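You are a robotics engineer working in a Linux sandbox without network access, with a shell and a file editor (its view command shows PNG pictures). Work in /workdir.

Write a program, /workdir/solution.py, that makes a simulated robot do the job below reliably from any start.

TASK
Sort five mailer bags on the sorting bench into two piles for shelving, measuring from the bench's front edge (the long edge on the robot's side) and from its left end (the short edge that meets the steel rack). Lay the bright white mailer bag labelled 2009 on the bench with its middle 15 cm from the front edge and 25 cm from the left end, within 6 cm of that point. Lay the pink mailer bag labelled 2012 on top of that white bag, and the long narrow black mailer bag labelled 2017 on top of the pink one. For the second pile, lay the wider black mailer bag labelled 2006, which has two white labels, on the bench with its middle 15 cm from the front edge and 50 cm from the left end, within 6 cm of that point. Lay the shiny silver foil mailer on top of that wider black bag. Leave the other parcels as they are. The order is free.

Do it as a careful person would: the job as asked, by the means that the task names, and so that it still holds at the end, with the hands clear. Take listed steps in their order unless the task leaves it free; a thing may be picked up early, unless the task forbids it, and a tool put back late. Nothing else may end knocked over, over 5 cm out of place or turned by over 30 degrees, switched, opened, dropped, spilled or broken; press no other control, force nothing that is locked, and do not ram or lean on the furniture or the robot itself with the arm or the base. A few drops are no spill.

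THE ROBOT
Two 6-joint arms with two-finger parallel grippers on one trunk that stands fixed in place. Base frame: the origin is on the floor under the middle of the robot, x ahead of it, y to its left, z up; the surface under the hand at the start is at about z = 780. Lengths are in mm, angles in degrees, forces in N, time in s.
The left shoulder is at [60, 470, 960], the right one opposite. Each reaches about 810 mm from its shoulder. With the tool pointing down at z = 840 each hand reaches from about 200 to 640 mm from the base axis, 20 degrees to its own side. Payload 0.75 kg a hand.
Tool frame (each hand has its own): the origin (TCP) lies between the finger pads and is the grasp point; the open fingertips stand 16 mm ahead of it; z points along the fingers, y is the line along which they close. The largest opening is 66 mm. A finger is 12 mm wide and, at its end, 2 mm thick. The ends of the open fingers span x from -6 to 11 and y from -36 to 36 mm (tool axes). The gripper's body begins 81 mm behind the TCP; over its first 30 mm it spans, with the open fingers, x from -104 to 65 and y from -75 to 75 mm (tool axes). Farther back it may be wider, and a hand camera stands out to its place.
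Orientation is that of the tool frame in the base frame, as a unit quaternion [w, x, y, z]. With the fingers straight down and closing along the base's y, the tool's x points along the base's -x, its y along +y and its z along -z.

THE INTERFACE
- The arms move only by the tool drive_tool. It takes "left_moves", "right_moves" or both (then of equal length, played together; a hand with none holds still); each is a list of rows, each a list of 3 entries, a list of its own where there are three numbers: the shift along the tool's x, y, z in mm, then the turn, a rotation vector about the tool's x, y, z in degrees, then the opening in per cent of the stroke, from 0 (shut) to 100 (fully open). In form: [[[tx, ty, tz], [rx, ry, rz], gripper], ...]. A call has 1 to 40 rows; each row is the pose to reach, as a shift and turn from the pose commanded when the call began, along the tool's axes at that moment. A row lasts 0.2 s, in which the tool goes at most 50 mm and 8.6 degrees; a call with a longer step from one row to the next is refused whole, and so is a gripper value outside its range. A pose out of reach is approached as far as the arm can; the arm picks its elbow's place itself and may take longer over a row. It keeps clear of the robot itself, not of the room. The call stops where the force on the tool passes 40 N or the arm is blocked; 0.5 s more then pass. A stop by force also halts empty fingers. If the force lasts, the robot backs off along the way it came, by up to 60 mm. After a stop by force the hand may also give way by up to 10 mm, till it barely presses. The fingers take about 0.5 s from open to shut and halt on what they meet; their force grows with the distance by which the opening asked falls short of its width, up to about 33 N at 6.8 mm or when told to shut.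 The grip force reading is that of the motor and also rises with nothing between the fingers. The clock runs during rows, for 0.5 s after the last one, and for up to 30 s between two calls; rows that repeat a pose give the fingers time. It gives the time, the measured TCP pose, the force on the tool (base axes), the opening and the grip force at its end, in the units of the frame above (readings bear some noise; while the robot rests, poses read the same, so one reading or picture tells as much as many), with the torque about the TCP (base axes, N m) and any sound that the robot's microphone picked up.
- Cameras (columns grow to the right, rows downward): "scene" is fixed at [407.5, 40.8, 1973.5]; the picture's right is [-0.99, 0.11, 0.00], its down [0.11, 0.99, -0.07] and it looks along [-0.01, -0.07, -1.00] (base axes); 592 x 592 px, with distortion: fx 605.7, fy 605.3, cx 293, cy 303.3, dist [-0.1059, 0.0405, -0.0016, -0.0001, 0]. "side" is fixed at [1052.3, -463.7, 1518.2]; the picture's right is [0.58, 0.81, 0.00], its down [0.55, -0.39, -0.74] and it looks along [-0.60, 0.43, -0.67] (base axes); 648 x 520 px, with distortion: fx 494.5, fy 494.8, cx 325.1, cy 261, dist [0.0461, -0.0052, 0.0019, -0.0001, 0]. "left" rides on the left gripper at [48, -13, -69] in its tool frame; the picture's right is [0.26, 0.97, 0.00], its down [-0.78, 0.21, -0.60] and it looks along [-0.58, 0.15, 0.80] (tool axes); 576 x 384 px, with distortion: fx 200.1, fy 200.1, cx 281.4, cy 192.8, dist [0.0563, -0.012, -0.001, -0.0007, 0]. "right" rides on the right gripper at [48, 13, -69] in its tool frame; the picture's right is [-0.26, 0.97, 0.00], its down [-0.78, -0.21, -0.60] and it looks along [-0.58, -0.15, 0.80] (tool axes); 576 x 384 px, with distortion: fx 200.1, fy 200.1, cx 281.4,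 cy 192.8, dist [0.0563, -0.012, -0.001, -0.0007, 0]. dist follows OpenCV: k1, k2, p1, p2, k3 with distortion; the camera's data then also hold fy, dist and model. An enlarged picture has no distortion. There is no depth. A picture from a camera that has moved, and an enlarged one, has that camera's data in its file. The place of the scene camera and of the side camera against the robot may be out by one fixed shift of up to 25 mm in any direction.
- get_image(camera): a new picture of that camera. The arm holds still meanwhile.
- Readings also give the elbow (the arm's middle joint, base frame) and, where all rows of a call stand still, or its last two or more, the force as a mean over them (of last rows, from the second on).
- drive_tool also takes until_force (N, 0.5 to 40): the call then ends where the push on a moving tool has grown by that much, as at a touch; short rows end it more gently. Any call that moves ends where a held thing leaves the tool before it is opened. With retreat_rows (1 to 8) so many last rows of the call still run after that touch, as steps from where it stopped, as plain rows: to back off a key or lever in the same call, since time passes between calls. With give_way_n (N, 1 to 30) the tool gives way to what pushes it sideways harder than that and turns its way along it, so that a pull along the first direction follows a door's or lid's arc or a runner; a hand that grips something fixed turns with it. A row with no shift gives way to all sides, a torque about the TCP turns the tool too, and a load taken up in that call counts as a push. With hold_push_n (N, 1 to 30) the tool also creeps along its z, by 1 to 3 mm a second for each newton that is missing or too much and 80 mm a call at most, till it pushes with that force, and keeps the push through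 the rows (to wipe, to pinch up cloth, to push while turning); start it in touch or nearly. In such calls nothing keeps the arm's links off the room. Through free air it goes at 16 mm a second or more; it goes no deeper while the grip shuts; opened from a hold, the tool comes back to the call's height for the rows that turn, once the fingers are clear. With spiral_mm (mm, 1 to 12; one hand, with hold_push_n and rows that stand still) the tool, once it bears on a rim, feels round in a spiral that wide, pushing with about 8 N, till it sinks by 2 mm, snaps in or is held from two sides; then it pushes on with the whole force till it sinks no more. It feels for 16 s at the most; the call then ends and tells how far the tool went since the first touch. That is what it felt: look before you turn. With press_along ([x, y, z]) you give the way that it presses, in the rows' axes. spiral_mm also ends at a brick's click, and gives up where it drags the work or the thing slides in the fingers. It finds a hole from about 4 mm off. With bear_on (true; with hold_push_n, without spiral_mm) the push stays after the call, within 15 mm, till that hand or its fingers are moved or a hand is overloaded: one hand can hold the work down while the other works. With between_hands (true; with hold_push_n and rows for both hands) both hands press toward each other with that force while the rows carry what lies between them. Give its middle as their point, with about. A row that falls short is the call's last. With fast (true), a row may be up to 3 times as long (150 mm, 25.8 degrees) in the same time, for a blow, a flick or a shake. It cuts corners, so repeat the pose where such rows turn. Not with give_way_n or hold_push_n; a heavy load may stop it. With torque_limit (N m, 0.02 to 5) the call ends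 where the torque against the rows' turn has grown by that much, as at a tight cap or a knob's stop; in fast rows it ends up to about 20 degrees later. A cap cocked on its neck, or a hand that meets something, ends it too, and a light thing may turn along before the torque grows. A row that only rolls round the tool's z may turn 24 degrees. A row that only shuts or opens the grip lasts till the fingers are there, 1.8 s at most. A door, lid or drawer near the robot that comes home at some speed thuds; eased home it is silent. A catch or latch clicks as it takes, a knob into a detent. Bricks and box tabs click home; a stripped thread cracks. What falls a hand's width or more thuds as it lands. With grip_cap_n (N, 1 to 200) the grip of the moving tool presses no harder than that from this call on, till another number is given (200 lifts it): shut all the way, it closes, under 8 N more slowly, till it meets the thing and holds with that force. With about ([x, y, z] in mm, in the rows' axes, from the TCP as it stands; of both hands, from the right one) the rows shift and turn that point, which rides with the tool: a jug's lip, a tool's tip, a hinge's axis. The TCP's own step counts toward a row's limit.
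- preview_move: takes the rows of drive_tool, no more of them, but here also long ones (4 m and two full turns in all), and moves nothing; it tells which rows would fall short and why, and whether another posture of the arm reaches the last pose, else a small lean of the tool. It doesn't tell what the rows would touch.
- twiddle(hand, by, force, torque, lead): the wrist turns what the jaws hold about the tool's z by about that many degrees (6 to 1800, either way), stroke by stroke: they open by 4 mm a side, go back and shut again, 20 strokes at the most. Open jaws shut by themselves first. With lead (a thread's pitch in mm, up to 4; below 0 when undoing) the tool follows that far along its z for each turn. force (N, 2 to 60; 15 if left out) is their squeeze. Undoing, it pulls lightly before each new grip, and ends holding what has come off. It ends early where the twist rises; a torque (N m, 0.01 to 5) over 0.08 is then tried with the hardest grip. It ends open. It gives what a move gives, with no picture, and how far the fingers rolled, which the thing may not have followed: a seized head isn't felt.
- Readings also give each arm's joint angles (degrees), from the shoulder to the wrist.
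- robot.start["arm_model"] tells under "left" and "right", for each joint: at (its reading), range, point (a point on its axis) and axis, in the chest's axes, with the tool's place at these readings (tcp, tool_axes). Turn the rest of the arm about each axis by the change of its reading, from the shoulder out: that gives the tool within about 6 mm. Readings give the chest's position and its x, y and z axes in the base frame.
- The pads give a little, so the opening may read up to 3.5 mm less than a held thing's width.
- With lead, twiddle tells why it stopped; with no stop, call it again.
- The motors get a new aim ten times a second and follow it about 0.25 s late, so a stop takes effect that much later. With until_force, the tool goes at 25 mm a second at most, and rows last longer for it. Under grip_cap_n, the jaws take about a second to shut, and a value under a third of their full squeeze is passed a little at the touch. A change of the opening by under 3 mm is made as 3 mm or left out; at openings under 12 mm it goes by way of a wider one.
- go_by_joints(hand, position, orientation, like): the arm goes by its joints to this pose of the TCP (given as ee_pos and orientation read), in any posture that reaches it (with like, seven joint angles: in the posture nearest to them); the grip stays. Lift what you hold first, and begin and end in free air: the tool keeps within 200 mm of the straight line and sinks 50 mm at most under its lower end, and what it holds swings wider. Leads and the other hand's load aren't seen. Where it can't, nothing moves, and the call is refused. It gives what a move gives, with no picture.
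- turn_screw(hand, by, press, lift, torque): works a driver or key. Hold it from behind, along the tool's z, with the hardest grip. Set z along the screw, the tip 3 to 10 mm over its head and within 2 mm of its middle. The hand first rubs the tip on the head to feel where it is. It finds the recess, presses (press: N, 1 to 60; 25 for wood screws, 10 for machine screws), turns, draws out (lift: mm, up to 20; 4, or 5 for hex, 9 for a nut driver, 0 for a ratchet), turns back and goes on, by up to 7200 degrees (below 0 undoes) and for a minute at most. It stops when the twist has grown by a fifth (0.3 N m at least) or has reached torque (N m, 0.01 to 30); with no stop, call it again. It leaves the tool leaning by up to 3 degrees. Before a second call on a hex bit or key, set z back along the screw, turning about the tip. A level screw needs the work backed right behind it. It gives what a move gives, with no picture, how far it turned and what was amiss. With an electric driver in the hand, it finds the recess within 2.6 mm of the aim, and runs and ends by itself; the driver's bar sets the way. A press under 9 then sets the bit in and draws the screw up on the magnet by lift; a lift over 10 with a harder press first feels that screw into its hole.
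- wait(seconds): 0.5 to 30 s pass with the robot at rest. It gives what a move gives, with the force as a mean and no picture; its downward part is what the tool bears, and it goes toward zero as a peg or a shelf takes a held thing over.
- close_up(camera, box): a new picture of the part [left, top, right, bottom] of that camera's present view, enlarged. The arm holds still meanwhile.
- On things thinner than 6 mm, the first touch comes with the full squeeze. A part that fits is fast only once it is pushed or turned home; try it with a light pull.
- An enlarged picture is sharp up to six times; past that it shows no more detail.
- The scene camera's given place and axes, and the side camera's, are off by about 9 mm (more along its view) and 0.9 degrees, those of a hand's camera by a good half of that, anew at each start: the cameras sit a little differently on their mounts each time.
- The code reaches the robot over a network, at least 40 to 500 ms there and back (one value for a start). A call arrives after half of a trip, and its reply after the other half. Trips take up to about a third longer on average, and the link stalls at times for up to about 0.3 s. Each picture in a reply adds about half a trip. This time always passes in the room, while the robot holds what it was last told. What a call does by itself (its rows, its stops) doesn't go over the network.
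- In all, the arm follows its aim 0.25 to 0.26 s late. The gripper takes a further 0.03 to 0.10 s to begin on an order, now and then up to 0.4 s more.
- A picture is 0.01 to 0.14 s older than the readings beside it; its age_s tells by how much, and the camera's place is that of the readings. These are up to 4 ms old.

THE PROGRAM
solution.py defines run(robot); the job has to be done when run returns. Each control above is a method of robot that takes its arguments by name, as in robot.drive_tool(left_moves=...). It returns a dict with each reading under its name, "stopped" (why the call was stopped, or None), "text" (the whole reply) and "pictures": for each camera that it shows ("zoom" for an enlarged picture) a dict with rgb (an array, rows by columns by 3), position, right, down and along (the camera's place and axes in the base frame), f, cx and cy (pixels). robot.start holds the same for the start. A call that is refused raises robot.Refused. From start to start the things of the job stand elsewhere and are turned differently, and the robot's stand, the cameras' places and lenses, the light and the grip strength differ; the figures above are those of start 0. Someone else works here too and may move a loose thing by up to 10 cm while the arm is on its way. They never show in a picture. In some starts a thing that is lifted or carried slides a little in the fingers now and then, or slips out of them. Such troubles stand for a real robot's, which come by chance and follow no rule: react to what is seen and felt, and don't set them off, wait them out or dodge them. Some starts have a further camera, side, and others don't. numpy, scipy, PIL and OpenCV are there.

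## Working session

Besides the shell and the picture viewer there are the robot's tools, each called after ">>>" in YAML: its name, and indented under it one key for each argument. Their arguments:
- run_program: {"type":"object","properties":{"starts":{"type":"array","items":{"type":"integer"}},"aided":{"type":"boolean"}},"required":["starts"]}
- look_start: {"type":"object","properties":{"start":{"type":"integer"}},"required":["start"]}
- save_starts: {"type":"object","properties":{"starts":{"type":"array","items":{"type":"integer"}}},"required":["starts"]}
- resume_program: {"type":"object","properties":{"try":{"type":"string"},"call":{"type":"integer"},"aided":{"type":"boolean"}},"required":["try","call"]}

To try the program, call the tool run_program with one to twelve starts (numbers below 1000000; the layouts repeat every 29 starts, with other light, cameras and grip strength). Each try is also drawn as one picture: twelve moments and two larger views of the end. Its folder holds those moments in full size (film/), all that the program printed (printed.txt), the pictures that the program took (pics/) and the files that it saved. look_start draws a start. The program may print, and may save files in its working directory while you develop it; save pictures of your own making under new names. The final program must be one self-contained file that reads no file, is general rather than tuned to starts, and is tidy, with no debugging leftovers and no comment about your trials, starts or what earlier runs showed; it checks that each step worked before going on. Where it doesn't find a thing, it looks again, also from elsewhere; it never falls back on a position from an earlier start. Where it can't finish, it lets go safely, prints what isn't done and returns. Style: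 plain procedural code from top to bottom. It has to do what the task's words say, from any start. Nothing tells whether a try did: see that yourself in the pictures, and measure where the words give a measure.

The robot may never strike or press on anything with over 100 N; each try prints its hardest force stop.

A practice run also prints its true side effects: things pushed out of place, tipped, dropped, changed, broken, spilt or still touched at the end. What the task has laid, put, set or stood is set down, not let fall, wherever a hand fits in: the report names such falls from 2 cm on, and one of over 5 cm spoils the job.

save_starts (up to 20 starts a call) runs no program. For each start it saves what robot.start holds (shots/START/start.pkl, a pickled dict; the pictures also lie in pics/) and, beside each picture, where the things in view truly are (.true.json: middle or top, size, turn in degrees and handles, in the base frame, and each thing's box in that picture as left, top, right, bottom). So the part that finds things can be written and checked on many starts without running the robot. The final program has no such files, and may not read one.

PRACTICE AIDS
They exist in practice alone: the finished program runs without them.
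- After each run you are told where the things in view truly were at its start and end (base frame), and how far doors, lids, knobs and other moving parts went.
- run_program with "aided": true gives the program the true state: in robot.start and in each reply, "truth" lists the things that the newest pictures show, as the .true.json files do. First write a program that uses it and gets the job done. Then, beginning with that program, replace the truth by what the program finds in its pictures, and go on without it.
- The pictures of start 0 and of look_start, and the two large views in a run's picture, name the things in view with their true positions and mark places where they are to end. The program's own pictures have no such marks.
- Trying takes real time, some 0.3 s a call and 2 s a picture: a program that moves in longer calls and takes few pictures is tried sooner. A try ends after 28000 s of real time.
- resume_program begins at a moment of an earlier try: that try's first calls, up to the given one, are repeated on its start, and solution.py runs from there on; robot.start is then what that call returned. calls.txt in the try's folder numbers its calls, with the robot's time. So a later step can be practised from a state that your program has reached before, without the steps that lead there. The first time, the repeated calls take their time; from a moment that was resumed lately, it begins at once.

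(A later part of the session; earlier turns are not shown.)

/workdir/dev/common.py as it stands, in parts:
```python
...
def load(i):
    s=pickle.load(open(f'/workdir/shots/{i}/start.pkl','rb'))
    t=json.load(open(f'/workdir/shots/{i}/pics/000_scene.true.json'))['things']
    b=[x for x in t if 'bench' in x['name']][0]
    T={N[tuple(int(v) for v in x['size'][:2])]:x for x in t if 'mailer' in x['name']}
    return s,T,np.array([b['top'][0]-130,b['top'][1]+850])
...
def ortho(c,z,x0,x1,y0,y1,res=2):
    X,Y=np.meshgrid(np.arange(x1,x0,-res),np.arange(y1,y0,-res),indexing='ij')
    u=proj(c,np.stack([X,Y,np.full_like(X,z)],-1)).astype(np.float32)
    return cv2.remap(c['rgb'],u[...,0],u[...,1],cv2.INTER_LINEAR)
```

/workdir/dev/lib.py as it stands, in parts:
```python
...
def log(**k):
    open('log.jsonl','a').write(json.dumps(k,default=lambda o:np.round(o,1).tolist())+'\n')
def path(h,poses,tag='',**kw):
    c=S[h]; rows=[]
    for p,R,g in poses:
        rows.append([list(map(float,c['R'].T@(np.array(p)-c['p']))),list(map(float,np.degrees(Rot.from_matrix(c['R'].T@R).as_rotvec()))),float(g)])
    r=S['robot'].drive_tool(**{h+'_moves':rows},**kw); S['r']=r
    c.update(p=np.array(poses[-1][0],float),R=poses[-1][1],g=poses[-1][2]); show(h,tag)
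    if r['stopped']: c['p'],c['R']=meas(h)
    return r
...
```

>>> run_program:
  starts: [3,4,10,13,12,16,23,25,27,9,15,5]
  aided: true

```text
start 3: the program ran to its end; ended at 192 s after 94 calls; force stops 0; side effects: none; picture: runs/009_start3/film.png
truly, at the start (base frame, mm): mailer bag middle [622.0, 278.0, 807.0], turned -90.0 degrees; sorting bench front top [365.0, -450.0, 780.0], turned -90.0 degrees; mailer bag middle [633.0, 82.0, 800.0], turned 99.0 degrees; mailer bag middle [616.0, -124.0, 805.0], turned 0.0 degrees; mailer bag middle [379.0, -301.0, 803.0], turned 0.0 degrees; foil mailer middle [602.0, -302.0, 799.0], turned 174.0 degrees; parcel box middle [600.0, -475.0, 815.0], turned -84.0 degrees; parcel box middle [740.0, 680.0, 1179.0], turned -92.0 degrees
truly, at the end (base frame, mm): mailer bag middle [604.0, 291.0, 796.0]; sorting bench front top [365.0, -450.0, 780.0], turned -90.0 degrees; mailer bag middle [631.0, 101.0, 795.0]; mailer bag middle [604.0, -138.0, 797.0]; mailer bag middle [369.0, -279.0, 795.0]; foil mailer middle [582.0, -310.0, 794.0]; document envelope middle [874.0, 94.0, 782.0], its own corners [[773.0, 219.0, 781.0], [756.0, -16.0, 781.0], [976.0, -31.0, 781.0], [992.0, 203.0, 781.0]], 100% lying open; parcel box middle [600.0, -475.0, 815.0], turned -84.0 degrees; parcel box middle [610.0, -615.0, 810.0], turned -94.0 degrees
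truly, parts that move: flat kitchen scale tare button slides from 0 (shut) to 2 (open) mm: -0 at the start, -0 to -0 on the way, -0 at the end
real 689.4286227226257

start 4: the program ran to its end; ended at 176 s after 90 calls; force stops 2, the hardest at 40 N; side effects: mailer bag was let fall 4 cm into its place; foil mailer was let fall 5 cm into its place; picture: runs/009_start4/film.png
truly, at the start (base frame, mm): mailer bag middle [622.0, 278.0, 807.0], turned -90.0 degrees; sorting bench front top [365.0, -450.0, 780.0], turned -90.0 degrees; mailer bag middle [610.0, 75.0, 800.0], turned -90.0 degrees; mailer bag middle [616.0, -124.0, 805.0], turned 0.0 degrees; mailer bag middle [411.0, -315.0, 803.0], turned 180.0 degrees; foil mailer middle [629.0, -270.0, 799.0], turned 177.0 degrees; parcel box middle [600.0, -475.0, 815.0], turned -84.0 degrees; parcel box middle [740.0, 680.0, 1179.0], turned -92.0 degrees
truly, at the end (base frame, mm): mailer bag middle [601.0, 283.0, 797.0]; sorting bench front top [365.0, -450.0, 780.0], turned -90.0 degrees; mailer bag middle [609.0, 84.0, 795.0]; mailer bag middle [618.0, -134.0, 797.0]; mailer bag middle [409.0, -380.0, 794.0]; foil mailer middle [598.0, -271.0, 795.0]; document envelope middle [874.0, 94.0, 782.0], its own corners [[773.0, 219.0, 781.0], [756.0, -16.0, 781.0], [976.0, -31.0, 781.0], [992.0, 203.0, 781.0]], 100% lying open; parcel box middle [600.0, -475.0, 815.0], turned -84.0 degrees; parcel box middle [610.0, -615.0, 810.0], turned -94.0 degrees
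truly, parts that move: flat kitchen scale tare button slides from 0 (shut) to 2 (open) mm: -0 at the start, -0 to -0 on the way, -0 at the end
real 618.3395397663116

start 10: the program ran to its end; ended at 180 s after 94 calls; force stops 1, the hardest at 40 N; side effects: mailer bag was let fall 4 cm into its place; picture: runs/009_start10/film.png
truly, at the start (base frame, mm): mailer bag middle [622.0, 278.0, 807.0], turned -90.0 degrees; sorting bench front top [365.0, -450.0, 780.0], turned -90.0 degrees; mailer bag middle [618.0, 68.0, 800.0], turned -90.0 degrees; mailer bag middle [616.0, -124.0, 805.0], turned 0.0 degrees; mailer bag middle [379.0, -265.0, 803.0], turned 4.0 degrees; foil mailer middle [601.0, -290.0, 799.0], turned 0.0 degrees; parcel box middle [600.0, -475.0, 815.0], turned -84.0 degrees; parcel box middle [740.0, 680.0, 1179.0], turned -92.0 degrees
truly, at the end (base frame, mm): mailer bag middle [620.0, 289.0, 797.0]; sorting bench front top [365.0, -450.0, 780.0], turned -90.0 degrees; mailer bag middle [610.0, 94.0, 795.0]; mailer bag middle [614.0, -106.0, 797.0]; mailer bag middle [380.0, -290.0, 795.0]; foil mailer middle [601.0, -300.0, 794.0]; document envelope middle [874.0, 94.0, 782.0], its own corners [[773.0, 219.0, 781.0], [756.0, -15.0, 781.0], [976.0, -31.0, 781.0], [992.0, 204.0, 781.0]], 100% lying open; parcel box middle [600.0, -475.0, 815.0], turned -84.0 degrees; parcel box middle [610.0, -615.0, 810.0], turned -94.0 degrees
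truly, parts that move: flat kitchen scale tare button slides from 0 (shut) to 2 (open) mm: -0 at the start, -0 to -0 on the way, -0 at the end
real 626.7051632404327

start 13: the program ran to its end; ended at 225 s after 98 calls; force stops 0; side effects: none; picture: runs/009_start13/film.png
truly, at the start (base frame, mm): mailer bag middle [622.0, 278.0, 807.0], turned -90.0 degrees; sorting bench front top [365.0, -450.0, 780.0], turned -90.0 degrees; mailer bag middle [608.0, 76.0, 800.0], turned 87.0 degrees; mailer bag middle [613.0, -140.0, 805.0], turned 175.0 degrees; mailer bag middle [379.0, -301.0, 803.0], turned 0.0 degrees; foil mailer middle [601.0, -290.0, 799.0], turned 0.0 degrees; parcel box middle [740.0, 680.0, 1179.0], turned -92.0 degrees
truly, at the end (base frame, mm): mailer bag middle [608.0, 277.0, 796.0]; sorting bench front top [365.0, -450.0, 780.0], turned -90.0 degrees; mailer bag middle [597.0, 88.0, 795.0]; mailer bag middle [593.0, -147.0, 797.0]; mailer bag middle [377.0, -318.0, 795.0]; foil mailer middle [604.0, -292.0, 794.0]; document envelope middle [874.0, 94.0, 782.0], its own corners [[773.0, 219.0, 781.0], [756.0, -16.0, 781.0], [976.0, -31.0, 781.0], [992.0, 203.0, 781.0]], 100% lying open; parcel box middle [600.0, -475.0, 815.0], turned -84.0 degrees; parcel box middle [610.0, -615.0, 810.0], turned -94.0 degrees
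truly, parts that move: flat kitchen scale tare button slides from 0 (shut) to 2 (open) mm: -0 at the start, -0 to -0 on the way, -0 at the end
real 769.8352997303009

start 12: the program ran to its end; ended at 180 s after 94 calls; force stops 0; side effects: none; picture: runs/009_start12/film.png
truly, at the start (base frame, mm): mailer bag middle [616.0, 297.0, 807.0], turned 87.0 degrees; sorting bench front top [365.0, -450.0, 780.0], turned -90.0 degrees; mailer bag middle [618.0, 68.0, 800.0], turned -90.0 degrees; mailer bag middle [561.0, -108.0, 805.0], turned -176.0 degrees; mailer bag middle [379.0, -301.0, 803.0], turned 0.0 degrees; foil mailer middle [601.0, -290.0, 799.0], turned 0.0 degrees; parcel box middle [740.0, 680.0, 1179.0], turned -92.0 degrees
truly, at the end (base frame, mm): mailer bag middle [609.0, 303.0, 799.0]; sorting bench front top [365.0, -450.0, 780.0], turned -90.0 degrees; mailer bag middle [603.0, 86.0, 796.0]; mailer bag middle [530.0, -117.0, 798.0]; mailer bag middle [365.0, -297.0, 798.0]; foil mailer middle [627.0, -301.0, 795.0]; document envelope middle [874.0, 94.0, 782.0], its own corners [[773.0, 219.0, 781.0], [756.0, -16.0, 781.0], [976.0, -31.0, 781.0], [992.0, 203.0, 781.0]], 100% lying open; parcel box middle [600.0, -475.0, 815.0], turned -84.0 degrees; parcel box middle [610.0, -615.0, 810.0], turned -94.0 degrees
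truly, parts that move: flat kitchen scale tare button slides from 0 (shut) to 2 (open) mm: -0 at the start, -0 to -0 on the way, -0 at the end
real 606.6245999336243

start 16: the program ran to its end; ended at 205 s after 91 calls; force stops 0; side effects: mailer was dropped, not set down; foil mailer was let fall 6 cm into its place; picture: runs/009_start16/film.png
truly, at the start (base frame, mm): mailer bag middle [572.0, 278.0, 807.0], turned -90.0 degrees; sorting bench front top [315.0, -450.0, 780.0], turned -90.0 degrees; mailer bag middle [568.0, 68.0, 800.0], turned -90.0 degrees; mailer bag middle [583.0, -126.0, 805.0], turned -172.0 degrees; mailer bag middle [329.0, -301.0, 803.0], turned 0.0 degrees; foil mailer middle [562.0, -282.0, 799.0], turned 1.0 degrees; parcel box middle [690.0, 680.0, 1179.0], turned -92.0 degrees
truly, at the end (base frame, mm): mailer bag middle [567.0, 271.0, 797.0]; sorting bench front top [315.0, -450.0, 780.0], turned -90.0 degrees; mailer bag middle [564.0, 77.0, 795.0]; mailer bag middle [573.0, -120.0, 796.0]; mailer bag middle [366.0, -302.0, 797.0]; foil mailer middle [555.0, -324.0, 795.0]; document envelope middle [824.0, 94.0, 782.0], its own corners [[723.0, 219.0, 781.0], [706.0, -16.0, 781.0], [926.0, -31.0, 781.0], [942.0, 203.0, 781.0]], 100% lying open; parcel box middle [550.0, -475.0, 815.0], turned -84.0 degrees; parcel box middle [560.0, -615.0, 810.0], turned -94.0 degrees
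truly, parts that move: flat kitchen scale tare button slides from 0 (shut) to 2 (open) mm: -0 at the start, -0 to -0 on the way, -0 at the end
real 719.1312825679779

start 23: the program ran to its end; ended at 115 s after 45 calls; force stops 0; side effects: mailer bag was let fall 4 cm into its place; mailer bag was let fall 4 cm into its place; picture: runs/009_start23/film.png
truly, at the start (base frame, mm): mailer bag middle [622.0, 278.0, 807.0], turned -90.0 degrees; sorting bench front top [365.0, -450.0, 780.0], turned -90.0 degrees; mailer bag middle [628.0, 60.0, 800.0], turned 101.0 degrees; mailer bag middle [616.0, -124.0, 805.0], turned 0.0 degrees; mailer bag middle [379.0, -301.0, 803.0], turned 0.0 degrees; foil mailer middle [601.0, -290.0, 799.0], turned 0.0 degrees; parcel box middle [740.0, 680.0, 1179.0], turned -92.0 degrees
truly, at the end (base frame, mm): mailer bag middle [631.0, 301.0, 797.0]; sorting bench front top [365.0, -450.0, 780.0], turned -90.0 degrees; mailer bag middle [614.0, 66.0, 794.0]; mailer bag middle [615.0, -153.0, 797.0]; mailer bag middle [408.0, -253.0, 794.0]; foil mailer middle [580.0, -302.0, 794.0]; document envelope middle [874.0, 94.0, 782.0], its own corners [[773.0, 219.0, 781.0], [756.0, -15.0, 781.0], [976.0, -31.0, 781.0], [992.0, 204.0, 781.0]], 100% lying open; parcel box middle [600.0, -475.0, 815.0], turned -84.0 degrees; parcel box middle [610.0, -615.0, 810.0], turned -94.0 degrees
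truly, parts that move: flat kitchen scale tare button slides from 0 (shut) to 2 (open) mm: -0 at the start, -0 to -0 on the way, -0 at the end
real 377.3406083583832

start 25: the program ran to its end; ended at 97 s after 44 calls; force stops 0; side effects: mailer bag was let fall 4 cm into its place; mailer bag was let fall 4 cm into its place; foil mailer was let fall 3 cm into its place; picture: runs/009_start25/film.png
truly, at the start (base frame, mm): mailer bag middle [615.0, 262.0, 807.0], turned -87.0 degrees; sorting bench front top [365.0, -450.0, 780.0], turned -90.0 degrees; mailer bag middle [618.0, 68.0, 800.0], turned -90.0 degrees; mailer bag middle [613.0, -142.0, 805.0], turned -6.0 degrees; mailer bag middle [379.0, -301.0, 803.0], turned 0.0 degrees; foil mailer middle [601.0, -290.0, 799.0], turned 0.0 degrees; parcel box middle [740.0, 680.0, 1179.0], turned -92.0 degrees; parcel box middle [600.0, -475.0, 815.0], turned -84.0 degrees
truly, at the end (base frame, mm): mailer bag middle [606.0, 315.0, 797.0]; sorting bench front top [365.0, -450.0, 780.0], turned -90.0 degrees; mailer bag middle [606.0, 79.0, 795.0]; mailer bag middle [592.0, -151.0, 798.0]; mailer bag middle [374.0, -305.0, 795.0]; foil mailer middle [579.0, -271.0, 794.0]; document envelope middle [874.0, 94.0, 782.0], its own corners [[773.0, 219.0, 781.0], [756.0, -16.0, 781.0], [976.0, -31.0, 781.0], [992.0, 203.0, 781.0]], 100% lying open; parcel box middle [600.0, -475.0, 815.0], turned -84.0 degrees; parcel box middle [610.0, -615.0, 810.0], turned -94.0 degrees
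truly, parts that move: flat kitchen scale tare button slides from 0 (shut) to 2 (open) mm: -0 at the start, -0 to -0 on the way, -0 at the end
real 319.86231994628906

start 27: the program ran to its end; ended at 178 s after 93 calls; force stops 0; side effects: mailer was dropped, not set down; mailer bag was let fall 5 cm into its place; picture: runs/009_start27/film.png
truly, at the start (base frame, mm): mailer bag middle [622.0, 278.0, 807.0], turned -90.0 degrees; sorting bench front top [365.0, -450.0, 780.0], turned -90.0 degrees; mailer bag middle [618.0, 68.0, 800.0], turned -90.0 degrees; mailer bag middle [616.0, -124.0, 805.0], turned 0.0 degrees; mailer bag middle [379.0, -301.0, 803.0], turned 0.0 degrees; foil mailer middle [622.0, -286.0, 799.0], turned -172.0 degrees; parcel box middle [600.0, -475.0, 815.0], turned -84.0 degrees; parcel box middle [740.0, 680.0, 1179.0], turned -92.0 degrees
truly, at the end (base frame, mm): mailer bag middle [624.0, 298.0, 796.0]; sorting bench front top [365.0, -450.0, 780.0], turned -90.0 degrees; mailer bag middle [612.0, 87.0, 795.0]; mailer bag middle [605.0, -131.0, 797.0]; mailer bag middle [413.0, -382.0, 795.0]; foil mailer middle [633.0, -284.0, 794.0]; document envelope middle [874.0, 94.0, 782.0], its own corners [[773.0, 219.0, 781.0], [756.0, -16.0, 781.0], [976.0, -31.0, 781.0], [992.0, 203.0, 781.0]], 100% lying open; parcel box middle [600.0, -475.0, 815.0], turned -84.0 degrees; parcel box middle [610.0, -615.0, 810.0], turned -94.0 degrees
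truly, parts that move: flat kitchen scale tare button slides from 0 (shut) to 2 (open) mm: -0 at the start, -0 to -0 on the way, -0 at the end
real 632.9454379081726

start 9: the program ran to its end; ended at 155 s after 71 calls; force stops 0; side effects: mailer bag was let fall 5 cm into its place; foil mailer was let fall 4 cm into its place; picture: runs/009_start9/film.png
truly, at the start (base frame, mm): mailer bag middle [621.0, 269.0, 807.0], turned -87.0 degrees; sorting bench front top [365.0, -450.0, 780.0], turned -90.0 degrees; mailer bag middle [620.0, 44.0, 800.0], turned 90.0 degrees; mailer bag middle [616.0, -124.0, 805.0], turned 0.0 degrees; mailer bag middle [379.0, -301.0, 803.0], turned 0.0 degrees; foil mailer middle [620.0, -288.0, 799.0], turned 159.0 degrees; parcel box middle [600.0, -475.0, 815.0], turned -84.0 degrees; parcel box middle [740.0, 680.0, 1179.0], turned -92.0 degrees
truly, at the end (base frame, mm): mailer bag middle [609.0, 264.0, 798.0]; sorting bench front top [365.0, -450.0, 780.0], turned -90.0 degrees; mailer bag middle [619.0, 50.0, 794.0]; mailer bag middle [610.0, -121.0, 796.0]; mailer bag middle [371.0, -299.0, 795.0]; foil mailer middle [618.0, -308.0, 794.0]; document envelope middle [874.0, 94.0, 782.0], its own corners [[773.0, 219.0, 781.0], [756.0, -15.0, 781.0], [976.0, -31.0, 781.0], [992.0, 204.0, 781.0]], 100% lying open; parcel box middle [600.0, -475.0, 815.0], turned -84.0 degrees; parcel box middle [610.0, -615.0, 810.0], turned -94.0 degrees
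truly, parts that move: flat kitchen scale tare button slides from 0 (shut) to 2 (open) mm: -0 at the start, -0 to -0 on the way, -0 at the end
real 519.8193430900574

start 15: the program ran to its end; ended at 192 s after 85 calls; force stops 0; side effects: mailer was dropped, not set down; mailer bag was let fall 5 cm into its place; picture: runs/009_start15/film.png
truly, at the start (base frame, mm): mailer bag middle [622.0, 278.0, 807.0], turned -90.0 degrees; sorting bench front top [365.0, -450.0, 780.0], turned -90.0 degrees; mailer bag middle [618.0, 68.0, 800.0], turned -90.0 degrees; mailer bag middle [651.0, -137.0, 805.0], turned -174.0 degrees; mailer bag middle [379.0, -301.0, 803.0], turned 0.0 degrees; foil mailer middle [601.0, -290.0, 799.0], turned 0.0 degrees
truly, at the end (base frame, mm): mailer bag middle [600.0, 267.0, 797.0]; sorting bench front top [365.0, -450.0, 780.0], turned -90.0 degrees; mailer bag middle [607.0, 80.0, 794.0]; mailer bag middle [630.0, -142.0, 796.0]; mailer bag middle [412.0, -304.0, 796.0]; foil mailer middle [602.0, -300.0, 793.0]; document envelope middle [874.0, 94.0, 782.0], its own corners [[773.0, 219.0, 781.0], [756.0, -16.0, 781.0], [976.0, -31.0, 781.0], [992.0, 203.0, 781.0]], 100% lying open; parcel box middle [600.0, -475.0, 815.0], turned -84.0 degrees; parcel box middle [610.0, -615.0, 810.0], turned -94.0 degrees
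truly, parts that move: flat kitchen scale tare button slides from 0 (shut) to 2 (open) mm: -0 at the start, -0 to -0 on the way, -0 at the end
real 732.0045614242554

start 5: the program ran to its end; ended at 156 s after 86 calls; force stops 1, the hardest at 40 N; side effects: mailer bag was let fall 3 cm into its place; picture: runs/009_start5/film.png
truly, at the start (base frame, mm): mailer bag middle [620.0, 258.0, 807.0], turned -85.0 degrees; sorting bench front top [365.0, -450.0, 780.0], turned -90.0 degrees; mailer bag middle [613.0, 42.0, 800.0], turned 0.0 degrees; mailer bag middle [616.0, -124.0, 805.0], turned 0.0 degrees; mailer bag middle [370.0, -307.0, 803.0], turned 89.0 degrees; foil mailer middle [601.0, -290.0, 799.0], turned 0.0 degrees; parcel box middle [740.0, 680.0, 1179.0], turned -92.0 degrees
truly, at the end (base frame, mm): mailer bag middle [626.0, 277.0, 796.0]; sorting bench front top [365.0, -450.0, 780.0], turned -90.0 degrees; mailer bag middle [628.0, 58.0, 795.0]; mailer bag middle [606.0, -154.0, 797.0]; mailer bag middle [355.0, -286.0, 795.0]; foil mailer middle [621.0, -305.0, 794.0]; document envelope middle [874.0, 94.0, 782.0], its own corners [[773.0, 219.0, 781.0], [756.0, -15.0, 781.0], [976.0, -31.0, 781.0], [992.0, 204.0, 781.0]], 100% lying open; parcel box middle [600.0, -475.0, 815.0], turned -84.0 degrees; parcel box middle [610.0, -615.0, 810.0], turned -94.0 degrees
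truly, parts that move: flat kitchen scale tare button slides from 0 (shut) to 2 (open) mm: -0 at the start, -0 to -0 on the way, -0 at the end
real 533.484121799469
```

```bash
cd /workdir; cat > dev/rep5.py <<'EOF'
import sys,glob,json
for d in sorted(glob.glob(f'/workdir/runs/{sys.argv[1]}_*')):
    f=glob.glob(d+'/**/log.jsonl',recursive=True)
    if not f: print(d,'no log'); continue
    first=True
    for l in open(f[0]):
        e=json.loads(l)
        if 'ops' not in e: print('     ',e); continue
        if first: print(e['sid'],e['V']); first=False
        h=e['hang']
        print(f"  {e['name'][:5]:5s}{e['rep']} l{e['lean']} r{abs(e['rel']):.0f} z{e['z0']:.0f} h{h[0]:.0f}/{h[1]:.0f} ops {' '.join('%.1f'%v for v in e['ops'])}"+(f" OUT {e['ts'][-1]:.1f}" if e['ops'][-1]==0 or e['slip'] else ''))
EOF
python3 dev/rep5.py 009
```

```text
10 {'depth': -8}
  wide 0 l0 r0 z4 h67/67 ops 6.9 0.0 OUT 6.1
  wide 1 l0 r0 z3 h69/66 ops 5.9 1.3 1.3 1.7 1.3
  foil 0 l0 r0 z4 h51/53 ops 2.5 2.7 2.7 2.2 2.1
  foil 1 l0 r0 z2 h56/53 ops 2.7 2.1 1.5 1.1 1.3
  long 0 l17 r58 z8 h72/72 ops 2.8 2.5 2.7 2.7 3.2
  long 1 l20 r61 z5 h42/52 ops 1.8 1.3 2.0 3.4 3.5
      {'stop': 'stopped in row 6 (left hand): the force on the tool passed its limit at 40 N (the readings', 'tag': ''}
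  pink 0 l27 r41 z9 h42/40 ops 6.4 3.4 OUT 6.2
  pink 1 l25 r50 z7 h41/39 ops 6.3 6.3 6.3 6.2 4.3
  white0 l0 r78 z5 h64/70 ops 7.6 7.1 6.7 6.7 6.7
  white1 l0 r66 z4 h67/71 ops 6.0 2.1 1.3 1.5 1.7
12 {'depth': 14}
  wide 0 l0 r0 z19 h71/67 ops 3.0 1.6 2.1 2.3 3.0
  wide 1 l0 r0 z16 h70/66 ops 2.1 1.8 1.6 1.6 0.9
  foil 0 l0 r0 z14 h26/51 ops 0.9 0.0 OUT 7.9
  foil 1 l1 r0 z5 h70/72 ops 6.4 6.0 3.9 3.9 3.9
  long 0 l7 r0 z18 h63/56 ops 2.3 1.6 1.4 1.4 1.6
  long 1 l0 r0 z10 h62/75 ops 1.2 1.6 1.2 1.2 1.2
  pink 0 l27 r41 z20 h44/42 ops 2.3 1.8 1.6 1.8 1.8
  pink 1 l25 r51 z16 h40/44 ops 2.8 2.3 2.5 2.5 2.3
  white0 l0 r83 z21 h50/55 ops 3.2 0.9 0.9 0.9 0.9
  white1 l0 r83 z18 h51/57 ops 1.4 1.2 1.6 0.0 OUT 8.8
13 {'ax': 90, 'depth': -8}
  wide 0 l0 r90 z4 h75/68 ops 8.8 2.8 0.0 OUT 7.7
  wide 1 l0 r90 z3 h69/68 ops 8.0 7.6 5.2 5.2 5.4
  foil 0 l0 r90 z4 h54/52 ops 7.6 7.6 6.0 2.6 1.8
  foil 1 l0 r90 z4 h50/50 ops 2.0 2.2 1.2 1.6 1.8
  long 0 l14 r54 z7 h39/46 ops 7.6 7.6 7.6 2.2 1.6
  long 1 l10 r68 z5 h71/73 ops 5.6 1.4 1.8 1.6 1.6
  pink 0 l23 r44 z7 h46/44 ops 3.6 2.4 2.8 2.4 2.4
  pink 1 l21 r52 z5 h48/43 ops 10.0 2.4 2.0 2.2 1.8
  white0 l0 r78 z7 h72/71 ops 7.6 6.0 6.0 5.8 5.6
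  white1 l0 r71 z5 h46/54 ops 3.2 1.8 1.8 1.0 1.6
15 {'ax': 90, 'nclose': 10}
  wide 0 l0 r90 z7 h16/70 ops 0.0 OUT 5.0
  wide 1 l0 r90 z5 h66/71 ops 4.2 1.1 1.9 0.0 OUT 9.6
  foil 0 l0 r90 z8 h51/53 ops 6.5 6.5 6.5 6.5 6.5
  foil 1 l0 r90 z5 h52/52 ops 6.1 6.5 6.5 6.1 6.5
  long 0 l24 r67 z12 h37/41 ops 2.7 1.9 0.0 OUT 8.4
  long 1 l20 r77 z6 h17/5 ops 38.8 OUT 2.2
  pink 0 l27 r41 z11 h40/37 ops 6.5 6.5 6.5 6.5 6.5
  pink 1 l23 r43 z7 h44/41 ops 7.6 6.8 6.8 6.8 6.8
  white0 l0 r78 z10 h72/71 ops 5.7 3.0 1.9 1.5 1.9
  white1 l0 r69 z9 h72/73 ops 7.6 1.9 1.5 0.8 1.1
16 {'ax': 90, 'depth': 14}
  wide 0 l0 r90 z16 h66/69 ops 1.2 1.2 2.4 2.4 2.0
  wide 1 l0 r90 z16 h66/68 ops 2.0 1.6 1.2 1.2 0.4
  foil 0 l0 r90 z17 h51/53 ops 2.0 2.0 1.6 1.6 1.2
      {'moved': 'foil', 'by': [3.0, -50.0, -61.0]}
  long 0 l9 r65 z13 h38/49 ops 1.2 2.0 1.6 2.0 1.6
  long 1 l10 r70 z16 h44/53 ops 2.0 1.2 0.8 0.0 OUT 14.3
  pink 0 l15 r39 z16 h45/47 ops 2.8 2.4 2.4 2.4 0.8
  pink 1 l16 r31 z15 h58/58 ops 6.4 2.0 1.2 1.2 1.2
  white0 l0 r76 z21 h42/49 ops 3.2 2.8 2.0 0.8 1.2
  white1 l0 r70 z18 h41/50 ops 1.6 1.6 1.6 1.6 1.6
23 {'op': 65}
  wide 0 l0 r0 z6 h14/70 ops 0.0 OUT 5.1
  wide 1 l0 r0 z8 h67/64 ops 0.9 0.0 OUT 7.7
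  foil 0 l0 r0 z8 h15/52 ops 0.9 OUT 7.6
  foil 1 l0 r0 z6 h15/52 ops 0.0 OUT 7.5
  long 0 l17 r58 z13 h17/63 ops 0.0 OUT 4.5
  long 1 l16 r65 z10 h18/53 ops 0.0 OUT 7.8
  pink 0 l31 r30 z11 h32/40 ops 0.0 OUT 3.1
      {'moved': 'pink', 'by': [-6.0, 4.0, -18.0]}
  white0 l0 r78 z8 h17/61 ops 0.0 OUT 7.7
  white1 l0 r61 z8 h66/74 ops 0.9 0.9 0.0 OUT 6.8
25 {'ax': 90, 'op': 65}
  wide 0 l0 r90 z6 h59/67 ops 0.0 OUT 3.7
      {'moved': 'wide', 'by': [6.0, 0.0, -44.0]}
  foil 0 l0 r90 z7 h15/53 ops 0.2 OUT 7.6
  foil 1 l0 r90 z5 h56/53 ops 1.6 0.6 0.0 OUT 7.2
  long 0 l14 r53 z10 h44/46 ops 1.6 0.4 0.0 OUT 7.5
      {'moved': 'long', 'by': [-7.0, 0.0, -27.0]}
  pink 0 l27 r41 z12 h40/40 ops 1.8 0.0 OUT 5.4
      {'moved': 'pink', 'by': [-2.0, 6.0, -18.0]}
  white0 l0 r73 z12 h18/73 ops 0.0 OUT 4.0
  white1 l0 r59 z11 h58/62 ops 6.0 0.0 OUT 8.7
27 {'ax': 45}
  wide 0 l0 r45 z7 h65/68 ops 1.9 0.0 OUT 6.3
  wide 1 l0 r45 z6 h71/70 ops 5.9 2.2 0.0 OUT 7.3
  foil 0 l0 r45 z4 h74/74 ops 8.1 7.4 7.0 7.0 7.0
  foil 1 l2 r45 z3 h64/77 ops 7.8 7.8 7.8 7.8 7.8
  long 0 l17 r58 z12 h68/70 ops 5.9 1.9 1.9 1.9 1.9
  long 1 l15 r68 z6 h53/54 ops 5.9 5.9 3.3 4.1 4.1
  pink 0 l27 r41 z13 h50/57 ops 1.9 1.9 1.9 2.2 2.2
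  pink 1 l24 r43 z11 h50/53 ops 2.2 2.2 1.5 1.9 1.9
  white0 l0 r78 z11 h79/87 ops 6.7 6.7 4.1 3.0 3.0
  white1 l0 r68 z6 h66/73 ops 7.8 7.8 6.3 6.3 3.7
3 {}
  wide 0 l0 r0 z8 h62/67 ops 0.3 0.0 OUT 4.7
  wide 1 l0 r0 z6 h67/68 ops 3.1 2.8 2.8 2.4 1.8
  foil 0 l0 r0 z8 h50/49 ops 5.6 5.6 5.6 5.6 5.6
  foil 1 l0 r0 z5 h51/51 ops 7.0 6.6 6.6 6.6 6.3
  long 0 l17 r58 z12 h62/62 ops 3.5 1.8 1.8 0.0 OUT 10.2
  long 1 l14 r47 z9 h62/71 ops 2.8 1.0 1.8 1.8 1.4
  pink 0 l29 r34 z14 h35/38 ops 6.6 5.9 5.6 2.1 1.8
  pink 1 l28 r39 z11 h46/48 ops 3.8 3.8 3.8 3.5 2.4
  white0 l0 r78 z9 h72/84 ops 2.8 3.1 3.1 3.5 3.5
  white1 l0 r77 z9 h58/63 ops 5.6 5.2 5.2 3.1 2.8
4 {'ax': 90}
  wide 0 l0 r90 z6 h50/66 ops 6.3 6.7 7.0 7.0 7.0
  wide 1 l0 r90 z6 h63/68 ops 1.5 2.2 1.5 1.5 0.0 OUT 11.0
  foil 0 l2 r90 z3 h74/75 ops 2.2 1.9 2.2 1.5 0.7
  foil 1 l1 r90 z2 h15/76 ops 0.0 OUT 4.5
  long 0 l17 r58 z10 h53/51 ops 5.9 1.9 1.5 1.5 1.5
  long 1 l17 r72 z6 h50/48 ops 6.7 6.7 5.9 1.9 1.9
      {'stop': 'stopped in row 6 (left hand): the force on the tool passed its limit at 40 N (the readings', 'tag': ''}
  pink 0 l24 r41 z11 h41/37 ops 5.9 4.1 OUT 6.1
      {'stop': 'stopped in row 6 (left hand): the force on the tool passed its limit at 40 N (the readings', 'tag': ''}
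  pink 1 l21 r37 z6 h47/44 ops 7.8 7.8 7.8 8.1 OUT 9.8
  white0 l0 r78 z12 h39/51 ops 2.2 1.9 1.9 0.4 0.7
  white1 l0 r76 z8 h42/44 ops 5.5 3.0 2.2 2.2 1.5
5 {'rise': 12}
  wide 0 l0 r0 z8 h61/69 ops 5.3 2.3 0.0 OUT 6.4
  wide 1 l0 r0 z6 h66/67 ops 5.3 2.3 0.5 0.0 OUT 8.2
  foil 0 l0 r0 z6 h41/50 ops 1.8 0.2 OUT 4.7
  foil 1 l0 r0 z6 h55/50 ops 4.1 2.1 1.8 1.8 2.1
  long 0 l17 r58 z11 h40/40 ops 5.8 2.1 2.5 2.1 1.6
  long 1 l16 r76 z8 h46/48 ops 4.6 1.8 0.9 0.0 OUT 7.8
      {'stop': 'stopped in row 6 (left hand): the force on the tool passed its limit at 40 N (the readings', 'tag': ''}
  pink 0 l31 r51 z12 h35/33 ops 7.6 7.6 OUT 4.5
  pink 1 l35 r25 z12 h39/36 ops 8.1 3.0 2.3 2.3 2.3
  white0 l1 r71 z10 h66/73 ops 7.1 6.2 6.0 6.0 3.0
  white1 l0 r65 z8 h59/69 ops 6.9 6.0 2.3 2.3 0.7
9 {'nclose': 10}
  wide 0 l0 r0 z8 h74/69 ops 1.5 0.0 OUT 5.9
      {'moved': 'wide', 'by': [-4.0, 0.0, -52.0]}
  foil 0 l0 r0 z8 h15/6 ops 46.0 OUT 2.1
  foil 1 l0 r0 z4 h14/79 ops 0.0 OUT 10.0
  long 0 l17 r58 z11 h53/55 ops 4.9 4.6 4.2 4.2 4.2
  long 1 l15 r64 z8 h17/10 ops 47.5 OUT 2.3
  pink 0 l32 r40 z10 h15/6 ops 52.1 OUT 1.7
  pink 1 l32 r44 z9 h40/38 ops 5.7 4.9 4.9 4.9 4.9
  white0 l0 r74 z10 h65/50 ops 7.2 5.7 5.7 3.0 2.7
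  white1 l0 r68 z9 h53/46 ops 8.0 3.4 1.9 0.8 0.4
```

```bash
cd /workdir; python3 - <<'EOF'
import glob,json
for s in (3,10,13,12):
    f=glob.glob(f'runs/009_start{s}/**/log.jsonl',recursive=True)[0]
    print(s,[ (e['name'][:2],e['ts'][0],round(e['ts'][1]-e['ts'][0],1),round(e['F0'])) for e in map(json.loads,open(f)) if 'ts' in e and len(e['ts'])>1])
print(f)
EOF
python3 -c "
import sys; sys.path.insert(0,'dev')
from common import *
ims=[]
for i in [0,3,5,9,14,23,26,28]:
    s,T,c0=load(i); c=s['pictures']['scene']
    x0,x1,y0,y1=c0[0]-40,c0[0]+800,c0[1]-1100,c0[1]+60
    o=ortho(c,795,x0,x1,y0,y1,2.5).astype(np.float32)+2
    lo=np.log(o); L=lo.mean(2)
    ref=np.median(lo[230:300,60:250].reshape(-1,3),0); lo=cv2.GaussianBlur(lo-ref,(0,0),1)
    a=np.clip(128+lo.mean(2)*220,0,255); b=np.clip(128+(lo[...,0]+lo[...,1]-2*lo[...,2])*500,0,255)
    im=np.vstack([a,b]).astype(np.uint8); cv2.putText(im,str(i),(5,30),0,1,255,2); ims.append(im)
cv2.imwrite('dev/m.png',np.vstack([np.hstack(ims[k:k+4]) for k in (0,4)]))
"
```

```text
3 [('wi', 3.1, 1.6, 18), ('wi', 4.3, 2.0, 18), ('fo', 3.6, 2.0, 13), ('fo', 3.5, 2.0, 12), ('lo', 4.2, 2.0, 14), ('lo', 4.1, 2.0, 12), ('pi', 3.6, 1.9, 14), ('pi', 4.1, 2.0, 14), ('wh', 4.1, 0.9, 15), ('wh', 3.6, 2.0, 14)]
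10 [('wi', 3.6, 2.5, 25), ('wi', 3.4, 1.8, 25), ('fo', 4.1, 1.9, 15), ('fo', 4.0, 1.8, 15), ('lo', 4.0, 1.8, 16), ('lo', 3.9, 1.9, 15), ('pi', 3.7, 2.5, 15), ('pi', 3.7, 1.9, 17), ('wh', 3.5, 0.8, 20), ('wh', 3.7, 0.8, 20)]
13 [('wi', 3.6, 2.1, 26), ('wi', 4.3, 2.3, 31), ('fo', 3.9, 2.2, 16), ('fo', 4.5, 2.1, 18), ('lo', 3.5, 2.2, 17), ('lo', 4.0, 1.7, 16), ('pi', 4.0, 2.2, 15), ('pi', 3.9, 2.6, 15), ('wh', 3.8, 1.2, 19), ('wh', 3.8, 2.2, 17)]
12 [('wi', 3.6, 1.7, 13), ('wi', 4.9, 1.8, 13), ('fo', 6.8, 1.1, 8), ('fo', 3.6, 0.7, 8), ('lo', 3.8, 1.8, 11), ('lo', 3.5, 0.8, 10), ('pi', 3.8, 1.8, 11), ('pi', 6.9, 1.7, 8), ('wh', 3.6, 1.8, 13), ('wh', 3.9, 1.7, 9)]
runs/009_start12/log.jsonl
```

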